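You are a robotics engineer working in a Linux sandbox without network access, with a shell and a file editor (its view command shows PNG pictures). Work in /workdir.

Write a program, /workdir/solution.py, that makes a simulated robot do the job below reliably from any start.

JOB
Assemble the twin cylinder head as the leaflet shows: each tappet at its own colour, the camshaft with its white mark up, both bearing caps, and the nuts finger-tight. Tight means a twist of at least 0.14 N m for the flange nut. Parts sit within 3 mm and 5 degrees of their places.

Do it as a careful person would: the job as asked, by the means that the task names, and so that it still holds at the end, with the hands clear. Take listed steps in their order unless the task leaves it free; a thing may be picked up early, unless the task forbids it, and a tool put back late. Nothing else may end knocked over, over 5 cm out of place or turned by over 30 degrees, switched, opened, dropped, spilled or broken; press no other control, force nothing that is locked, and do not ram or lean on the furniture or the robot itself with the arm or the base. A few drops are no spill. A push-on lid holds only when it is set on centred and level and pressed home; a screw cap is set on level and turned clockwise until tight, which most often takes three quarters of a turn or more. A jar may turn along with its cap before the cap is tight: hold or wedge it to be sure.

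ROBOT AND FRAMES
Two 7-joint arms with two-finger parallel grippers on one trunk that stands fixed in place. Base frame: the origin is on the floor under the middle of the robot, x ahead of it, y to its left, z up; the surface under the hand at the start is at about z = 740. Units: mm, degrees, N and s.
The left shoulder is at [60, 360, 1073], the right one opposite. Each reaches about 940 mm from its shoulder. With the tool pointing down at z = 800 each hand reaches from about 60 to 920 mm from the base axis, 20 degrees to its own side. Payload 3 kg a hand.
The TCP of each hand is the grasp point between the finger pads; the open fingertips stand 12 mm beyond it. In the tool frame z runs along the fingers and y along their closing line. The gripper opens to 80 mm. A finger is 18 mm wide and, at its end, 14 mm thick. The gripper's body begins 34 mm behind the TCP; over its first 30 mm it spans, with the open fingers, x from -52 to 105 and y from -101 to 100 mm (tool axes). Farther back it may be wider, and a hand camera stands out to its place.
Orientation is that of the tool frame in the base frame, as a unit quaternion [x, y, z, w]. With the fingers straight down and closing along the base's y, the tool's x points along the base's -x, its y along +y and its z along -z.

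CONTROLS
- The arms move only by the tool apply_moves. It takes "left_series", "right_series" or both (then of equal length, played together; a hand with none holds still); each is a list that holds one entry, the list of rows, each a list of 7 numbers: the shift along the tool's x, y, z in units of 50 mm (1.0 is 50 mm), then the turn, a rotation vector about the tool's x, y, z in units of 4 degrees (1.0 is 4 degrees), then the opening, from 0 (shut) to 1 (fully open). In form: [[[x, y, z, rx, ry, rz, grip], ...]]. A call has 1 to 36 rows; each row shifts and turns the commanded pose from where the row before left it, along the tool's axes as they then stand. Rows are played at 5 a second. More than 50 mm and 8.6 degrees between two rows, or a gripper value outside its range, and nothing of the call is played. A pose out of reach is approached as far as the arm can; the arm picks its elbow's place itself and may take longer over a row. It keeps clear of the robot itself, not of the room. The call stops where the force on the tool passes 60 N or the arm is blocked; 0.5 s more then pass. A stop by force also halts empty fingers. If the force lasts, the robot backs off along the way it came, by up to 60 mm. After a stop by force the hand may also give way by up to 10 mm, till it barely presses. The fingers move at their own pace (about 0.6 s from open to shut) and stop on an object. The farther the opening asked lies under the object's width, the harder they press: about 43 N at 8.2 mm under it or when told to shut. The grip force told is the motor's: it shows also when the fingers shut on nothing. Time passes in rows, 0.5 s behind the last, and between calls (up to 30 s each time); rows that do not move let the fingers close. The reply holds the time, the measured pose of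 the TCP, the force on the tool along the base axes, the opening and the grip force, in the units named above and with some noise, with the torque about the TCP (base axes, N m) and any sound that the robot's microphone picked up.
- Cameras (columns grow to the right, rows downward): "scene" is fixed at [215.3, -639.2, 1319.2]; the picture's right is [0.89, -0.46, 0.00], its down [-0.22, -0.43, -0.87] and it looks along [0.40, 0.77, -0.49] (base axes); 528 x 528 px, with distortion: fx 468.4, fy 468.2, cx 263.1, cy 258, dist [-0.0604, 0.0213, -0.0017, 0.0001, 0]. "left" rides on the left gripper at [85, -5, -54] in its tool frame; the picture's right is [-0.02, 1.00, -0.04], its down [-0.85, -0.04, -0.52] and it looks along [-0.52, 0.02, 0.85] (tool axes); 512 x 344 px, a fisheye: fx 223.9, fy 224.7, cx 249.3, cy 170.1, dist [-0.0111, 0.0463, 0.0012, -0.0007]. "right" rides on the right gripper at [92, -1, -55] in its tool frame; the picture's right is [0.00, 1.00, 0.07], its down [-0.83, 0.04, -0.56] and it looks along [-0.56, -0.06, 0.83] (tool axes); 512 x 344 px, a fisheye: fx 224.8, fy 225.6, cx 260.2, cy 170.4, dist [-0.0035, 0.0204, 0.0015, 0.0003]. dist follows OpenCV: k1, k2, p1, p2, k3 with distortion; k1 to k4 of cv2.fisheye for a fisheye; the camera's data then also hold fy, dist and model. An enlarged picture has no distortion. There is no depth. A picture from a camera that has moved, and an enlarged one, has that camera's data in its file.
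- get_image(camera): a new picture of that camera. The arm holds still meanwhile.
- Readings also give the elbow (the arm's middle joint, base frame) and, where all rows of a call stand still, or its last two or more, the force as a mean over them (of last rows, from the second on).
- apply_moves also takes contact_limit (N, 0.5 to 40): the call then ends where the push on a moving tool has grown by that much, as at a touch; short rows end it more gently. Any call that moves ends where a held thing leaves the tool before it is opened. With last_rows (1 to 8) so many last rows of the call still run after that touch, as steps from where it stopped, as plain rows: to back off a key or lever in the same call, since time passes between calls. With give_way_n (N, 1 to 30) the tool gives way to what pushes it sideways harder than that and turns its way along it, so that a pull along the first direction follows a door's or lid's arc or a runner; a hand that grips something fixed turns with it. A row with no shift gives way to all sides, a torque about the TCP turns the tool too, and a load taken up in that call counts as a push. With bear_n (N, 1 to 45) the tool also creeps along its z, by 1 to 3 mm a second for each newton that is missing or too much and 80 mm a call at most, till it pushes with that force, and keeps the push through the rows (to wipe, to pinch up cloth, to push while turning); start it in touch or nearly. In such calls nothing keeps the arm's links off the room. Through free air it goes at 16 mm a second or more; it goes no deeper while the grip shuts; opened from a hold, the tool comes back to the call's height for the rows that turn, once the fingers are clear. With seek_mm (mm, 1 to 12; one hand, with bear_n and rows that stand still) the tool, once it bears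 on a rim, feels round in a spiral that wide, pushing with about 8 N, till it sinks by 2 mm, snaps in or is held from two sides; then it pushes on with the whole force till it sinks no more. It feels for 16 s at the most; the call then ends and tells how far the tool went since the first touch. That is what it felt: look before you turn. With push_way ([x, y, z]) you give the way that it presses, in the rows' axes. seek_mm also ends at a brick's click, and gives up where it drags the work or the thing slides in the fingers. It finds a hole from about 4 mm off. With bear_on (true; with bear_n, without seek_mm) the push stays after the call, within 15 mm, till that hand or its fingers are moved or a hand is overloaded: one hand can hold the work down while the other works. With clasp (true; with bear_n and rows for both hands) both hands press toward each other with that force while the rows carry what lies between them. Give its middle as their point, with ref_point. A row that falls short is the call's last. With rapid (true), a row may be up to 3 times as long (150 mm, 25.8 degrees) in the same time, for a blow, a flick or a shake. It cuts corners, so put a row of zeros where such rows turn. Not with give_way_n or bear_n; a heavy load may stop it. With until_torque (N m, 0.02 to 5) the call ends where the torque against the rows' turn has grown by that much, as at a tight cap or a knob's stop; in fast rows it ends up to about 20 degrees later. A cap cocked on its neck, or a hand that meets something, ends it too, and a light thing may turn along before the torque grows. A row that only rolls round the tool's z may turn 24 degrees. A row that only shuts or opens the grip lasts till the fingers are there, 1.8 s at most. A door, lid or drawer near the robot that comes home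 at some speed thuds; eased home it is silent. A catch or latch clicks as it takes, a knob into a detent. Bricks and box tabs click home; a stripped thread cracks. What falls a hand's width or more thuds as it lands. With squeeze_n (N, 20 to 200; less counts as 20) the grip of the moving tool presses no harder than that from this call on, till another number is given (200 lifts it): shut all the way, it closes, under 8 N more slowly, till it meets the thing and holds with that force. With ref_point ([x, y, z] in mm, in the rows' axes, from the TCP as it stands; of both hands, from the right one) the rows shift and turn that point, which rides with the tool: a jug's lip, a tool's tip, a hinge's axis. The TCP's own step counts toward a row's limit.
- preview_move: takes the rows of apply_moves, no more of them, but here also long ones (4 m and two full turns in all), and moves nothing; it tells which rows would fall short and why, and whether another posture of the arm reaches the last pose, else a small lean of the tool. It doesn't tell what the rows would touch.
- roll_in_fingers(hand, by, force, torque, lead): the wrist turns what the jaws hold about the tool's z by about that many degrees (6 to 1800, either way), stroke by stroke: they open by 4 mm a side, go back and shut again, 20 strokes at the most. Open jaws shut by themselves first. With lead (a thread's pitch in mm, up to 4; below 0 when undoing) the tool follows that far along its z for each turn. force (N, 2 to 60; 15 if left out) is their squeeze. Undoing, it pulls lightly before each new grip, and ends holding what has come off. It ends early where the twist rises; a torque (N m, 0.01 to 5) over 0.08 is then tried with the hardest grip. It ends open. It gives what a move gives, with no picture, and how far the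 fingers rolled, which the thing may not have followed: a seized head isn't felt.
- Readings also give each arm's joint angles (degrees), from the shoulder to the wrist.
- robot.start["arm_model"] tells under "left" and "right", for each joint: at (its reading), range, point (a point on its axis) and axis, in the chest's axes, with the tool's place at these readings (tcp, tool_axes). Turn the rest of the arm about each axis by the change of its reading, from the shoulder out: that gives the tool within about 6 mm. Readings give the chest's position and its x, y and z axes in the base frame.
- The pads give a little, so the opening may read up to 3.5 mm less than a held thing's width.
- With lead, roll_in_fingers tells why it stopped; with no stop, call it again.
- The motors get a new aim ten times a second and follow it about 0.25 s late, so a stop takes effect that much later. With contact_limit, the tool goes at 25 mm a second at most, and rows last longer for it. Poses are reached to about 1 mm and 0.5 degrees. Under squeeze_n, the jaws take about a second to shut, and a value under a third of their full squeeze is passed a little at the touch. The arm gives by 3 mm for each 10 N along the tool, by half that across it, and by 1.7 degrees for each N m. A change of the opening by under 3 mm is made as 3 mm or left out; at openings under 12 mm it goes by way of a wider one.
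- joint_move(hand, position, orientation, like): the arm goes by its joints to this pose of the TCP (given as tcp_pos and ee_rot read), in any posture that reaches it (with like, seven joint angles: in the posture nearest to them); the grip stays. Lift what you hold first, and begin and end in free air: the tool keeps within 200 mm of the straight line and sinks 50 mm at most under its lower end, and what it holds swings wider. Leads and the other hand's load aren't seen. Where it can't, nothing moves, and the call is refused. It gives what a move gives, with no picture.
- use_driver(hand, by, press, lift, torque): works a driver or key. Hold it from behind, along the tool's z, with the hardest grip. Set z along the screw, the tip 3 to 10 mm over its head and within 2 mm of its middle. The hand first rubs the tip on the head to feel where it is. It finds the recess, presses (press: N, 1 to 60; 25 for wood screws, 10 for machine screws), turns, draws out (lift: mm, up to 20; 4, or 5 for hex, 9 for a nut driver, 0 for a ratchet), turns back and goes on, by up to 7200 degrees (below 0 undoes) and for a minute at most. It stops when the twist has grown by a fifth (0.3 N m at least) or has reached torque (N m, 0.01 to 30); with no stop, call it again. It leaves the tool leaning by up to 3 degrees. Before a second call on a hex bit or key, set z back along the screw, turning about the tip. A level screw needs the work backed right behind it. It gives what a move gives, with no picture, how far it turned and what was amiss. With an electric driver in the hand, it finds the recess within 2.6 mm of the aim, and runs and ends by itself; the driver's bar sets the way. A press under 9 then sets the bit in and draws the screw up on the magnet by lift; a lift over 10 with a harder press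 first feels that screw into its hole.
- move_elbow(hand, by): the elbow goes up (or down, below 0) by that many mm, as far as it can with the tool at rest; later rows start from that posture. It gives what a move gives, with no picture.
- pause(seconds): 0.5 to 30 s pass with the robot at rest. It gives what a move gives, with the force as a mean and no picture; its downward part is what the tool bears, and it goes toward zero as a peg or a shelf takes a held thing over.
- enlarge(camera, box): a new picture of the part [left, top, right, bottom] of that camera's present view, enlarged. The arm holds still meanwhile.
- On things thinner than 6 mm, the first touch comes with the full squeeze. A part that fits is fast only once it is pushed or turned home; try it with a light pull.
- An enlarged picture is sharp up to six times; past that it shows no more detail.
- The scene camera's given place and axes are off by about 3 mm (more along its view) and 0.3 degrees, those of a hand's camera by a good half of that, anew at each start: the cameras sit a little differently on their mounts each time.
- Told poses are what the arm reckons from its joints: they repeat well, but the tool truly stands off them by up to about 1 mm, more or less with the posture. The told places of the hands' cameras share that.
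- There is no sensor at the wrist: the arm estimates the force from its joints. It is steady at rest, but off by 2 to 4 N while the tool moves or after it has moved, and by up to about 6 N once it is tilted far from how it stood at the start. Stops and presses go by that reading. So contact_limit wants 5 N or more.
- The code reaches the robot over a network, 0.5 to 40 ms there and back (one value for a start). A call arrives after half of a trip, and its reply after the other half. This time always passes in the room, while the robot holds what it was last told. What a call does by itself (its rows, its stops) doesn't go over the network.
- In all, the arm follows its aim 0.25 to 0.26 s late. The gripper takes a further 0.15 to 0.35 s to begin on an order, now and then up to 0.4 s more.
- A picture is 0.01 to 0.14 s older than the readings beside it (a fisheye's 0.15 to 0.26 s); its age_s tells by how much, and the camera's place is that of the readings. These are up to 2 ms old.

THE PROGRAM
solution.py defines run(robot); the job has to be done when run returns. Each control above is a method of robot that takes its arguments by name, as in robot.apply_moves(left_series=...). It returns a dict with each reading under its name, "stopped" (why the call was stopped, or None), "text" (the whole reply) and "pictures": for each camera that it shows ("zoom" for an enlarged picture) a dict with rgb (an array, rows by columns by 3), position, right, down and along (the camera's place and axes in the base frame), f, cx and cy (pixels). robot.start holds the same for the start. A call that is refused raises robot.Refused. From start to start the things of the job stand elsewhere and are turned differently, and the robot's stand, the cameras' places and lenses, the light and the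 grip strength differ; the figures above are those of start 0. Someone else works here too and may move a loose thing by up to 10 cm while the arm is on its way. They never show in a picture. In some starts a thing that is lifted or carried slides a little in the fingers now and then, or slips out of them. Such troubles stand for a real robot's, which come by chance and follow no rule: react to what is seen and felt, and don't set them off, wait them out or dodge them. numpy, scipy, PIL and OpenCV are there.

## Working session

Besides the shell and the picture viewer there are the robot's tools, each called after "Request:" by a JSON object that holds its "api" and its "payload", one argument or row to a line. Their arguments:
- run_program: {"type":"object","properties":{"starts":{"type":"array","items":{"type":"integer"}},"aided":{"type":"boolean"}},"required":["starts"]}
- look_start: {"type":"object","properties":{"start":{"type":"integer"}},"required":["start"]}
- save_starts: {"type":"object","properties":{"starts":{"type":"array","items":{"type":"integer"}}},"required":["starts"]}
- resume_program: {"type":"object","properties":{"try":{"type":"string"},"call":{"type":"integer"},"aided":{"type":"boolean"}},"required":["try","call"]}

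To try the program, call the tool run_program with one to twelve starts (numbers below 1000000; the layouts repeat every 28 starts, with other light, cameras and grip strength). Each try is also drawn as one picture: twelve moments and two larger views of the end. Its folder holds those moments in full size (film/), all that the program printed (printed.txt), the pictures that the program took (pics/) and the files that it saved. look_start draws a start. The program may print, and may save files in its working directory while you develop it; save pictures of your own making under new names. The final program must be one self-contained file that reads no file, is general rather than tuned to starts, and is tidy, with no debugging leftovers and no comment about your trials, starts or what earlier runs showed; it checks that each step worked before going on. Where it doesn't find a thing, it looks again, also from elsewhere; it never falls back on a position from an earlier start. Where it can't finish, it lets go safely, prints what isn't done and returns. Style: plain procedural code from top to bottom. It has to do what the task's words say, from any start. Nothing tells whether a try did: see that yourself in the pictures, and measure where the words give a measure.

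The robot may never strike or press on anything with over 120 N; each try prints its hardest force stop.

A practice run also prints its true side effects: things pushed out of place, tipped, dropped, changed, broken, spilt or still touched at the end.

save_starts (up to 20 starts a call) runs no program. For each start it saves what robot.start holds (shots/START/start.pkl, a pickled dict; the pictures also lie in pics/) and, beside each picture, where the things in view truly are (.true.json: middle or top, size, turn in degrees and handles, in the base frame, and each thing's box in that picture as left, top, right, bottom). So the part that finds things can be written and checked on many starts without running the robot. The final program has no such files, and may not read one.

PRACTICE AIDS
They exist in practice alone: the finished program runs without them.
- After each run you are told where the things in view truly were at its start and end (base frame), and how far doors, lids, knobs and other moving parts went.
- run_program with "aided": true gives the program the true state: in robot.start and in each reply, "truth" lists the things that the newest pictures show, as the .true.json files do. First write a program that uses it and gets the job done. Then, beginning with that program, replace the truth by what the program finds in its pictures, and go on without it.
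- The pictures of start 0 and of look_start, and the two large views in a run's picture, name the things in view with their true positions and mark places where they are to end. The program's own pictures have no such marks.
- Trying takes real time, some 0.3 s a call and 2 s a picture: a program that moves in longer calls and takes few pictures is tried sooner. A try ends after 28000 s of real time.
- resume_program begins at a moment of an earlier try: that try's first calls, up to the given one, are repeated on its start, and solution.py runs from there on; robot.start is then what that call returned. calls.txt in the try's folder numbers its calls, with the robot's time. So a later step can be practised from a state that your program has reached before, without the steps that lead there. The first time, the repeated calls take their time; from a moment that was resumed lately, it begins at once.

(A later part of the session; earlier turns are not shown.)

Request:
{"api": "run_program", "payload": {
  "starts": [4,13],
  "aided": true
}}

```text
start 4: the program ran to its end; ended at 64 s after 65 calls; force stops 0; side effects: none; picture: runs/013_start4/film.png
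truly, at the start (base frame, mm): red tappet middle [446.0, 315.0, 748.0], turned -48.0 degrees; yellow tappet middle [399.0, 47.0, 748.0], turned 114.0 degrees; green tappet middle [511.0, 170.0, 748.0], turned -72.0 degrees; blue tappet middle [440.0, 173.0, 748.0], turned 15.0 degrees; camshaft middle [338.0, -19.0, 769.0], turned -95.0 degrees; bearing cap middle [648.0, -156.0, 744.0], turned -168.0 degrees; bearing cap middle [578.0, -307.0, 744.0], turned 167.0 degrees; flange nut middle [412.0, -253.0, 742.0], turned 57.0 degrees; flange nut middle [430.0, -299.0, 742.0], turned 140.0 degrees; flange nut middle [331.0, -304.0, 742.0], turned 34.0 degrees; flange nut middle [482.0, -328.0, 742.0], turned 178.0 degrees; leaflet middle [808.0, -228.0, 869.0], turned -102.0 degrees
truly, at the end (base frame, mm): red tappet middle [446.0, 315.0, 748.0], turned -48.0 degrees; yellow tappet middle [399.0, 47.0, 748.0], turned 114.0 degrees; green tappet middle [511.0, 170.0, 748.0], turned -72.0 degrees; blue tappet middle [440.0, 173.0, 748.0], turned 15.0 degrees; camshaft middle [338.0, -19.0, 769.0], turned -95.0 degrees; bearing cap middle [648.0, -156.0, 744.0], turned -168.0 degrees; bearing cap middle [578.0, -307.0, 744.0], turned 167.0 degrees; flange nut middle [412.0, -253.0, 742.0], turned 57.0 degrees; flange nut middle [430.0, -299.0, 742.0], turned 140.0 degrees; flange nut middle [331.0, -304.0, 742.0], turned 34.0 degrees; flange nut middle [482.0, -328.0, 742.0], turned 178.0 degrees; leaflet middle [808.0, -228.0, 869.0], turned -102.0 degrees; cam lube tub middle [848.0, -540.0, 786.0], turned -80.0 degrees
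real 84 cpu 23

start 13: the program ran to its end; ended at 54 s after 47 calls; force stops 0; side effects: none; picture: runs/013_start13/film.png
truly, at the start (base frame, mm): red tappet middle [667.0, 328.0, 759.0], turned -40.0 degrees; yellow tappet middle [573.0, 332.0, 759.0], turned -65.0 degrees; green tappet middle [539.0, 519.0, 759.0], turned -96.0 degrees; blue tappet middle [484.0, 288.0, 759.0], turned 35.0 degrees; camshaft middle [513.0, 92.0, 778.0], turned -89.0 degrees; bearing cap middle [877.0, -140.0, 755.0], turned 91.0 degrees; bearing cap middle [767.0, -288.0, 755.0], turned 178.0 degrees; flange nut middle [473.0, -80.0, 754.0], turned 179.0 degrees; flange nut middle [461.0, -117.0, 754.0], turned -114.0 degrees; flange nut middle [593.0, -115.0, 754.0], turned 10.0 degrees; flange nut middle [634.0, -363.0, 754.0], turned -118.0 degrees
truly, at the end (base frame, mm): red tappet middle [667.0, 328.0, 759.0], turned -40.0 degrees; yellow tappet middle [573.0, 332.0, 759.0], turned -65.0 degrees; green tappet middle [539.0, 519.0, 759.0], turned -96.0 degrees; blue tappet middle [484.0, 288.0, 759.0], turned 35.0 degrees; camshaft middle [513.0, 92.0, 778.0], turned -89.0 degrees; bearing cap middle [877.0, -140.0, 755.0], turned 91.0 degrees; bearing cap middle [767.0, -288.0, 755.0], turned 178.0 degrees; flange nut middle [473.0, -80.0, 754.0], turned 179.0 degrees; flange nut middle [461.0, -117.0, 754.0], turned -114.0 degrees; flange nut middle [593.0, -115.0, 754.0], turned 10.0 degrees; flange nut middle [634.0, -363.0, 754.0], turned -118.0 degrees
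real 69 cpu 19
```

```bash
cd /workdir; cut -c1-170 runs/013_start4/debug.txt | grep -v -E 'can_follow|<go_and' ; tail -13 runs/013_start13/debug.txt
```

```text
   4     2  measure_head 
   4     2    go_and_see  [ 490.  130. 1160.] [560. 130. 740.]
   6     6        travel  right P([ 329.8 -519.9 1122.7] y-0.0 t180.0) -> True 
   7     7      travel  left P([ 558.3  134.2 1094.8] y-0.0 t168.0) -> True 
   8     7    find_head   740.00 -> (P([515.3 -46.4 742.7] y-94.6 t0.0),0.60) 
   8     7    go_and_see  [ 467.11  109.01 1162.67] [591.59  23.27 742.67] (right)
   9     7          preview: right hand would fall short: row 8, 9, 10 (row 8: the arm would meet the other arm; short by 76.0 mm and 2.0 degrees; no clear posture reache
  10     7          preview: right hand would fall short: row 8, 9, 10 (row 8: the arm would meet the other arm; short by 36.0 mm and 2.0 degrees; no clear posture reache
  11     7          preview: right hand would fall short: row 8 (row 8: the arm would meet the other arm; short by 3.0 mm and 0.0 degrees; another posture of the arm reac
  12     7          preview: right hand would fall short: row 7, 8, 9 (row 7: the arm would meet the other arm; short by 117.0 mm and 3.0 degrees; no clear posture reache
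  13     7          preview: right hand would fall short: row 8, 9, 10 (row 8: the arm would meet the other arm; short by 68.0 mm and 2.0 degrees; no clear posture reache
  14     7          preview: right hand would fall short: row 7, 8, 9, 10 (row 7: the arm would meet the other arm; short by 20.0 mm and 0.0 degrees; no clear posture rea
  16    13        travel  left P([ 329.8  520.1 1122.7] y-0.0 t180.0) -> True 
  17    20      travel  right P([ 495.1   51.9 1075.4] y-60.0 t156.0) -> True 
  19    20    go_and_see  [ 444.33 -181.37 1176.9 ] [ 576.48 -118.96  756.9 ] (right)
  21    26      travel  right P([ 533.6 -153.5 1123. ] y20.0 t180.0) -> True 
  23    26    go_and_see  [ 557.58  -51.55 1157.  ] [588.1  -54.06 737.  ] (right)
  25    30      travel  right P([ 631.5  -83.1 1084.8] y-20.0 t168.0) -> True 
  27    30    find_leaflet P([517.  -48.2 736.8] y-94.7 t0.0) arr arr -> P([ 717.1 -206.1  736.8] y-102.7 t0.0) 
  27    30  <measure_head -> None [4.1s]
  27    30  survey 
  27    30    go_and_see  [ 387.42  -37.5  1156.77] [387.42 -37.5  736.77]
  29    35      travel  right P([ 445.6  -63.3 1069.5] y-20.0 t156.0) -> True 
  30    35    find_long_thing   [348.56 -13.14 764.77] 70 -> (P([337.5 -33.3 766.4] y-94.5 t0.0),0.51) 
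  31    35    fit_camshaft  P([337.5 -33.3 766.4] y-94.5 t0.0) () -> (P([337.2 -33.4 769. ] y-94.7 t0.7),0.57) [1.8s]
  32    35    find_long_thing   [337.16 -33.41 736.77] 100 -> (P([336.9 -33.4 736.4] y85.3 t0.0),0.75) 
  33    35    identify   [441.34 181.26 736.77] 30 -> (tappet,P([439.7 172.7 750.6] y0.1 t0.3)) 
  34    35    identify   [398.89  50.15 736.77] 30 -> (tappet,P([398.8  46.7 750.5] y-0.0 t0.1)) 
  35    35    identify   [525.22 158.06 736.77] 30 -> (tappet,P([510.7 169.3 750.3] y0.4 t0.2)) 
  36    35    identify   [368.79 -72.25 736.77] 30 -> (tappet,P([343.8 -77.5 752. ] y-4.5 t91.3)) 
  37    35    identify   [ 415.51 -248.67  736.77] 30 -> (nut,P([ 413.  -251.5  743.9] y27.2 t0.1)) 
  38    35    identify   [461.09 159.31 736.77] 30 -> (tappet,P([439.7 172.6 750.2] y0.5 t0.1)) 
  39    35    identify   [ 361.23 -139.63  736.77] 30 -> (cap,P([ 363.1 -105.2  746.9] y175.3 t89.7)) 
  40    35    identify   [370.44 -49.85 736.77] 30 -> (tappet,P([347.5 -33.3 752. ] y-4.6 t91.4)) 
  40    35    go_and_see  [ 469.42  226.66 1156.77] [469.42 226.66 736.77]
  42    46      travel  right P([ 497.4  169.5 1069.5] y-60.0 t156.0) -> True 
  44    46    identify   [462.93 307.71 736.77] 30 -> (tappet,P([446.5 315.3 750.4] y-0.0 t0.2)) 
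  45    46    identify   [382.39  67.81 736.77] 30 -> (tappet,P([398.8  47.9 750.1] y0.0 t0.2)) 
  46    46    identify   [378.18  13.73 736.77] 30 -> (tappet,P([399.   47.8 750. ] y0.3 t0.2)) 
  47    46    identify   [464.19 166.35 736.77] 30 -> (tappet,P([440.2 174.  750.1] y-0.0 t0.1)) 
  48    46    identify   [425.51  48.18 736.77] 30 -> (tappet,P([399.   47.9 750.1] y-0.5 t0.2)) 
  49    46    identify   [536.95 164.38 736.77] 30 -> (tappet,P([511.3 170.6 750.2] y-0.0 t0.0)) 
  49    46    go_and_see  [ 425.02 -311.52 1156.77] [ 425.02 -311.52  736.77]
  51    56      travel  right P([ 453.  -368.6 1069.5] y-60.0 t156.0) -> True 
  53    56    identify   [ 592.45 -335.7   736.77] 30 -> (cap,P([ 578.6 -307.2  745. ] y167.1 t0.5)) 
  54    56    identify   [ 341.18 -306.91  736.77] 30 -> (nut,P([ 332.1 -304.2  744. ] y30.1 t0.3)) 
  55    56    identify   [ 487.78 -329.63  736.77] 30 -> (cap,P([ 455.3 -312.9  745.6] y60.8 t0.1)) 
  56    56    identify   [ 436.71 -301.28  736.77] 30 -> (nut,P([ 430.5 -298.8  743.9] y47.8 t0.1)) 
  57    56    identify   [ 605.77 -295.71  736.77] 30 -> (cap,P([ 578.5 -307.2  745. ] y167.0 t0.5)) 
  58    56    identify   [ 429.07 -259.78  736.77] 30 -> (nut,P([ 413.1 -253.   743.9] y75.6 t0.2)) 
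  59    56    identify   [ 362.99 -151.29  736.77] 30 -> None 
  60    56    identify   [ 327.8  -156.08  736.77] 30 -> None 
  60    56    go_and_see  [ 590.23 -254.91 1156.77] [ 590.23 -254.91  736.77]
  62    63      travel  right P([ 618.2 -312.  1069.5] y-60.0 t156.0) -> True 
  64    63    identify   [ 633.28 -164.37  736.77] 30 -> (cap,P([ 648.2 -156.7  745.5] y12.3 t0.6)) 
  65    63    identify   [ 493.49 -327.9   736.77] 30 -> (nut,P([ 483.3 -327.4  743.9] y29.1 t0.0)) 
  65    63  <survey -> None [18.3s]
  65    63  head P([517.  -48.2 736.8] y-94.7 t0.0) 1.0214251029947046 ['P([ 717.1 -206.1  736.8] y-102.7 t0.0)', 'P([336.9 -33.4 736.4] y85.3 t0.0)']
  65    63  {camshaft P([337.2 -33.4 769. ] y-94.7 t0.7) None False} [   0.1 -176.6   31.6]
  65    63  {tappet P([439.7 172.7 750.6] y0.1 t0.3) blue False} [-209.3  -93.2   13.5]
  65    63  {tappet P([398.8  46.7 750.5] y-0.0 t0.1) yellow False} [ -83.1 -123.    13.5]
  65    63  {tappet P([510.7 169.3 750.3] y0.4 t0.2) green False} [-211.7  -23.6   13.3]
  65    63  {nut P([ 413.  -251.5  743.9] y27.2 t0.1) None False} [206.7 -85.1   6.9]
  65    63  {cap P([ 363.1 -105.2  746.9] y175.3 t89.7) None False} [  68.  -145.5   10. ]
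  65    63  {tappet P([446.5 315.3 750.4] y-0.0 t0.2) red False} [-349.   -98.    13.3]
  65    63  {cap P([ 578.6 -307.2  745. ] y167.1 t0.5) None False} [247.8  80.9   8. ]
  65    63  {nut P([ 332.1 -304.2  744. ] y30.1 t0.3) None False} [ 264.7 -159.8    7. ]
  65    63  {nut P([ 430.5 -298.8  743.9] y47.8 t0.1) None False} [251.5 -64.2   7. ]
  65    63  {nut P([ 483.3 -327.4  743.9] y29.1 t0.0) None False} [275.2 -10.4   7. ]
  47    52  <survey -> None [14.6s]
  47    52  head P([693.7  81.2 747. ] y-89.4 t0.0) 0.9303735966094921 ['P([1142.5  -73.5  747. ] y-85.4 t0.0)', 'P([512.1  78.6 746.9] y90.5 t0.0)']
  47    52  {camshaft P([513.   78.6 776.5] y-89.3 t0.2) None False} [   0.9 -194.3   31.6]
  47    52  {tappet P([483.8 286.9 759.6] y0.6 t0.5) blue False} [-223.3 -223.4   13.5]
  47    52  {nut P([471.8 -80.6 753.5] y29.7 t0.3) None False} [ 171.5 -240.2    7. ]
  47    52  {nut P([ 591.8 -116.   753.4] y36.7 t0.2) None False} [ 210.9 -111.6    6.9]
  47    52  {cap P([542.2  15.8 756.4] y0.6 t89.7) None False} [  68.8 -163.5   10. ]
  47    52  {tappet P([571.6 331.8 759.3] y0.0 t0.2) yellow False} [-270.6 -128.6   13.2]
  47    52  {tappet P([538.6 518.9 759.4] y-0.9 t0.4) green False} [-472.1 -162.    13.3]
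  47    52  {tappet P([665.8 327.3 759.5] y-0.0 t0.3) red False} [-264.7  -27.4   13.3]
  47    52  {cap P([ 765.2 -287.6  754.7] y177.8 t0.3) None False} [397.2  72.9   8.3]
  47    52  {nut P([ 459.4 -115.5  753.6] y33.9 t0.3) None False} [ 209.  -253.9    7. ]
  47    52  {nut P([ 631.4 -362.4  753.5] y32.1 t0.3) None False} [476.2 -71.7   7. ]
```

```bash
cd /workdir && ls && ls src w && wc -l src/*.py && cat src/a_geometry.py src/b_models.py
```

```text
pics
runs
shots
solution.py
src
start0
w
src:
a_geometry.py
b_models.py
c_vision.py
d_finding.py
e_motion.py
f_survey.py
z_run.py

w:
base.py
base2.py
build.sh
cal.pkl
collect011.py
debug.py
dev.py
ed.py
head.pkl
m.png
m2.png
mont.py
refine.py
t1.py
t10.py
t11.py
t12.py
t13.py
t2.py
t3.py
t4.py
t5.py
t6.py
t7.py
t8.py
t9.py
truth.py
   80 src/a_geometry.py
  201 src/b_models.py
  198 src/c_vision.py
  233 src/d_finding.py
  223 src/e_motion.py
  150 src/f_survey.py
    8 src/z_run.py
 1093 total
"""Assemble the twin cylinder head: tappets, camshaft, bearing caps, nuts.

Things are found by laying the edges of small solid models over the pictures of
the hand cameras. Lengths are in mm, angles in degrees, poses are 4 x 4 matrices.
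"""
import itertools
from types import SimpleNamespace

import cv2
import numpy as np
from scipy import ndimage
from scipy.spatial import ConvexHull
from scipy.spatial.transform import Rotation

# ---------------------------------------------------------------- geometry

UP = np.array([0.0, 0.0, 1.0])


def unit(v):
    return v / (np.linalg.norm(v, axis=-1, keepdims=True) + 1e-12)


def wrap(angle, period=360):
    return (angle + period / 2) % period - period / 2


def frame(position=(0, 0, 0), yaw=0, pitch=0, roll=0):
    pose = np.eye(4)
    pose[:3, :3] = Rotation.from_euler("ZYX", [yaw, pitch, roll], degrees=True).as_matrix()
    pose[:3, 3] = position
    return pose


def apply(pose, points):
    return np.asarray(points, float) @ pose[:3, :3].T + pose[:3, 3]


def inverse(pose):
    return np.linalg.inv(pose)


def shifted(pose, by):
    pose = pose.copy()
    pose[:3, 3] += by
    return pose


def heading(pose):
    return np.degrees(np.arctan2(pose[1, 0], pose[0, 0]))


def angle_between(a, b):
    return np.degrees(np.arccos(np.clip(unit(a) @ unit(b), -1, 1)))


def turn_between(a, b):
    return np.degrees(np.arccos(np.clip((np.sum(a[:3, :3] * b[:3, :3]) - 1) / 2, -1, 1)))


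def distance(a, b):
    return np.linalg.norm(a[:3, 3] - b[:3, 3])


def magnified(pose, factor, centre):
    return frame(centre) @ np.diag([factor, factor, factor, 1]) @ frame(-centre) @ pose


def blend(start, goal, part):
    turn = Rotation.from_matrix(start[:3, :3].T @ goal[:3, :3]).as_rotvec()
    pose = shifted(start, part * (goal - start)[:3, 3])
    pose[:3, :3] = start[:3, :3] @ Rotation.from_rotvec(part * turn).as_matrix()
    return pose


def tool_frame(position, yaw=0, pitch=0, roll=0):
    """A hand with its fingers down; pitch leans it about the closing line, camera up."""
    return frame(position, yaw, 0, roll) @ frame(pitch=pitch + 180)


# ---------------------------------------------------------------- models
# Sizes are nominal; the scale of the whole set is measured on the head.
# The head's frame lies on the table: x runs from the red to the blue bore,
# y away from the colour patches.

COLOURS = ("red", "yellow", "green", "blue")
BORE_X = (-60, -20, 20, 60)
SADDLE_X, STUD_Y = 95, 28
PLATE_Z, FLOOR_Z, RIM_Z, BORE_Z, SADDLE_Z, STUD_Z = 6, 77, 89.1, 92, 116.7, 150.4
TAPPET_HEIGHT, CAP_HEIGHT, NUT_HEIGHT = 26, 18, 14


def ring(radius, z, x=0, y=0, count=32, phase=0):
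    a = np.radians(phase + np.arange(count) * 360 / count)
    return np.c_[x + radius * np.cos(a), y + radius * np.sin(a), np.full(count, z)]


def lathe(profile, x=0, y=0, count=32):
    return np.vstack([ring(radius, z, x, y, count) for radius, z in profile])


def block(xs, ys, zs):
    return np.array(list(itertools.product(xs, ys, zs)), float)


def lattice(xs, ys, zs, step):
    axes = [np.linspace(low, high, 1 + int(np.ceil(abs(high - low) / step))) for low, high in (xs, ys, zs)]
    return np.stack(np.meshgrid(*axes, indexing="ij"), -1)


def line_samples(a, b, step, normals, crisp, darker=(0, 0, 0), sunk=0):
    """Rows of: point, tangent, two face normals, way to the darker side, crisp, sunk."""
    a, b = np.array(a, float), np.array(b, float)
    count = max(1, round(np.linalg.norm(b - a) / step))
    return [np.r_[a + (b - a) * (i + 0.5) / count, unit(b - a), normals[0], normals[1],
                  darker, crisp, sunk] for i in range(count)]


def marking(corners, normal, step, dark=0, sunk=0, closed=True):
    """An outline on a face; dark is 1 if its inside is darker and -1 if it is lighter."""
    corners = np.array(corners, float)
    rows = []
    for a, b in zip(corners, np.roll(corners, -1, 0)[:None if closed else -1]):
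        inward = corners.mean(0) - (a + b) / 2
        rows += line_samples(a, b, step, (normal, normal), 1, dark * unit(inward), sunk)
    return rows


def build(clouds, step, markings=(), plain=()):
    """A model of convex solids; the plain ones only hide things and give no edges."""
    rows, solids = list(markings), []
    for index, cloud in enumerate(list(clouds) + list(plain)):
        hull = ConvexHull(cloud)
        solids.append({"planes": np.unique(hull.equations.round(4), axis=0),
                       "corners": cloud[hull.vertices]})
        if index >= len(clouds):
            continue
        for face, others in enumerate(hull.neighbors):
            for k, other in enumerate(others):
                normals = hull.equations[[face, other], :3]
                a, b = cloud[np.delete(hull.simplices[face], k)]
                bend = normals[0] @ normals[1]
                if face < other and bend < 0.9995:
                    rows += line_samples(a, b, step, normals, bend < 0.85)
    return {"solids": solids, "edges": np.array(rows),
            "corners": np.vstack([solid["corners"] for solid in solids])}


def scaled(model, scale):
    edges = model["edges"].copy()
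    edges[:, :3] *= scale
    solids = [{"planes": solid["planes"] * [1, 1, 1, scale], "corners": solid["corners"] * scale}
              for solid in model["solids"]]
    return {"solids": solids, "edges": edges, "corners": model["corners"] * scale}


def tappet_model():
    top = TAPPET_HEIGHT / 2
    body = lathe([(13.9, -top), (14.95, 1.05 - top), (14.95, top - 0.7), (14.3, top)])
    return build([body], 3, marking(ring(12.8, top + 0.1), UP, 3))


def nut_model():
    top = NUT_HEIGHT / 2
    hexagon = np.vstack([lathe([(7.5, 2 - top), (7.5, top - 1.3)], count=6), ring(6.2, top, count=24)])
    flange = lathe([(8.75, -top), (8.75, 1.4 - top), (8.2, 2 - top)], count=24)
    holes = (marking(ring(4.35, top - 0.65, count=24), UP, 2, 1, 0.65)
             + marking(ring(4.35, 0.65 - top, count=24), -UP, 2, 1, 0.65))
    return build([hexagon, flange], 2, holes)


def cap_model():
    top = CAP_HEIGHT / 2
    profile = [(10, -top), (10, top - 1.4), (8.6, top)]
    bosses = [lathe(profile, y=y, count=24) for y in (-STUD_Y, STUD_Y)]
    marks = [edge for edge in build(bosses, 3)["edges"] if abs(edge[1]) > STUD_Y]
    for y, side in itertools.product((-STUD_Y, STUD_Y), (-1, 1)):
        marks += marking(ring(4.4, side * (top - 1.5), y=y, count=20), side * UP, 3, 1, 1.5)
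    a = np.radians(np.arange(0, 181, 15))
    for side in (-1, 1):
        across = np.array([side, 0.0, 0.0])
        arch = np.c_[np.full(len(a), side * 10), 12.3 * np.cos(a), 12.3 * np.sin(a) - top]
        marks += marking(arch, across, 3, closed=False)
        marks += line_samples((side * 10, -STUD_Y, top), (side * 10, STUD_Y, top), 3, (across, UP), 1)
        marks += line_samples((-10, side * 12.3, -top), (10, side * 12.3, -top), 3, (-UP, -UP), 1)
        for end in (-1, 1):
            marks += line_samples((side * 10, end * 12.3, -top), (side * 10, end * STUD_Y, -top),
                                  3, (across, -UP), 1)
    return build([], 3, marks, bosses + [block((-10, 10), (-STUD_Y, STUD_Y), (-top, top))])


def camshaft_model():
    """x runs along the shaft, away from the disc; the white mark is up."""
    profiles = [[(10.4, -130), (10.4, 110.5), (9, 112)],
                [(19, -140), (20.8, -138), (20.8, -132), (19, -130)]]
    profiles += [[(11.9, x - 9.5), (11.9, x + 9.5)] for x in (-SADDLE_X, SADDLE_X)]
    profiles += [[(13.7, x - 3.2), (15.2, x - 1.7), (15.2, x + 1.7), (13.7, x + 3.2)]
                 for x in (-SADDLE_X - 14.5, -SADDLE_X + 14.5)]
    clouds = [lathe(profile, count=24)[:, [2, 0, 1]] for profile in profiles]
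    lobe = np.vstack([lathe([(radius, -6.15), (radius, 6.15)], y=lift, count=24)
                      for radius, lift in ((13.4, 0), (11.2, 8.8))])[:, [2, 0, 1]]
    clouds += [apply(frame((x, 0, 0), roll=roll), lobe) for x, roll in zip(BORE_X, (77, -31, 31, -77))]
    mark = [(-140, -3.2, 20.9), (-129.6, -3.2, 20.9), (-129.6, 3.2, 20.9), (-140, 3.2, 20.9)]
    return build(clouds, 4, marking(mark, UP, 1.5, -1))


def rest_model():
    """The camshaft's wooden rest."""
    clouds = [block((-110, 110), (-22, 22), (0, 6))]
    for x, side in itertools.product((-SADDLE_X, SADDLE_X), (-1, 1)):
        section = [(0, 6), (22, 6), (22, 30.7), (15.7, 30.7), (0, 15)]
        clouds.append(np.array([(x + dx, side * y, z) for dx in (-8, 8) for y, z in section], float))
    return build(clouds, 5)


def head_model():
    plate = block((-150, 150), (-85, 85), (0, PLATE_Z))
    marks, clouds = marking(plate[[1, 3, 7, 5]], UP, 12), []
    plain = [plate, block((-115, 115), (-62, 62), (PLATE_Z, FLOOR_Z)), block((-70, 70), (-68, 68), (28, 68))]
    plain += [block((x - 4, x + 4), (-82, 82), (44, 52)) for x in (-63, -17, 17, 63)]
    for side in (-1, 1):
        plain += [block((-115, 115), (side * 55, side * 62), (FLOOR_Z, RIM_Z)),
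                  block((side * 109, side * 115), (-62, 62), (FLOOR_Z, RIM_Z))]
        plain += [lathe([(6, PLATE_Z), (6, PLATE_Z + 5)], side * 140, y, 6) for y in (-75, 75)]
    for x in BORE_X:
        plain.append(lathe([(20, FLOOR_Z), (20, BORE_Z)], x, count=16))
        marks += marking(ring(20, BORE_Z, x), UP, 5, -1) + marking(ring(15.15, BORE_Z - 1.4, x), UP, 5, 1, 1.4)
        marks += marking([(x - 11, -61, RIM_Z), (x - 11, -54.5, RIM_Z), (x + 11, -54.5, RIM_Z),
                          (x + 11, -61, RIM_Z)], UP, 2.5, closed=False)
    for x, y in itertools.product((-78, 0, 78), (-43, 43)):
        marks += marking(ring(4.2, FLOOR_Z + 0.8, x, y, 20), UP, 3, 1)
    for x, side in itertools.product((-SADDLE_X, SADDLE_X), (-1, 1)):
        clouds += [block((x - 10.1, x + 10.1), (side * 12.1, side * 38), (FLOOR_Z, SADDLE_Z)),
                   lathe([(3.8, SADDLE_Z), (3.8, STUD_Z - 1.5), (2.9, STUD_Z)], x, side * STUD_Y, 16)]
        plain.append(block((x - 10, x + 10), (0, side * 13), (FLOOR_Z, SADDLE_Z - 12)))
    return build(clouds, 4, marks, plain)


def leaflet_model():
    """A wedge that holds the leaflet and its stand, from the middle of its foot."""
    section = [(0, 0), (195, 290), (220, 290), (260, 0)]
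    return build([np.array([(x, y, z) for x in (-245, 245) for y, z in section], float)], 50)


def finger_model(gap):
    """Both fingers and the palm in the tool's frame, with the edges of the black pads."""
    front, back = np.array([1.0, 0, 0]), np.array([0, 0, -1.0])
    marks, plain = [], [block((-24, 24), (-101, 101), (-100, -34))]
    for side in (-1, 1):
        y = side * (gap / 2 + np.array([0, 8.2, 9.5, 15, 18, 26]))
        plain += [block((-9, 9), y[[0, 3]], (-5, 12)),
                  np.vstack([block((-9, 9), y[[1, 3]], (-5,)), block((-10, 10), y[[4, 5]], (-21,))]),
                  block((-10, 10), y[[3, 5]], (-34, -21))]
        marks += line_samples((9, y[2], -4), (9, y[2], 8), 0.7, (front, front), 1, (0, -side, 0))
        marks += line_samples((8, y[1], -5), (-7, y[1], -5), 1.5, (back, back), 1, (0, -side, 0), 0.3)
        marks += line_samples((9, y[0] + side, -5), (9, y[1] - side, -5), 0.4, (front, front), 1, back)
    return build([], 1, marks, plain)


def shell(xs, ys, zs, step):
    """Points on the faces of a box."""
    points = lattice(xs, ys, zs, step)
    inner = np.zeros(points.shape[:3], bool)
    inner[1:-1, 1:-1, 1:-1] = True
    return points[~inner]


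def hand_points(camera, gap):
    """Points all over the fingers, palm, wrist and camera, in the tool's frame."""
    finger = np.vstack([shell((-9, 9), (1, 15), (-5, 12), 4), shell((-10, 10), (13, 21), (-13, -13), 4),
                        shell((-10, 10), (15, 26), (-30, -21), 5)]) + (0, gap / 2, 0)
    return np.vstack([finger, finger * (1, -1, 1),
                      shell((-22, 22), (-102, 102), (-40, -34), 6),
                      shell((-26, 26), (-102, 102), (-62, -50), 12),
                      shell((-32, 32), (-104, 104), (-100, -75), 13),
                      shell((-54, -32), (-22, 22), (-84, -39), 7),
                      shell((-17, 25), (-18, 18), (-36, 9), 7) + camera,
                      shell((35, 75), (-15, 15), (-135, -85), 15),
                      lathe([(46, -105), (50, -130), (65, -155), (70, -200), (70, -260)], count=24)])
```

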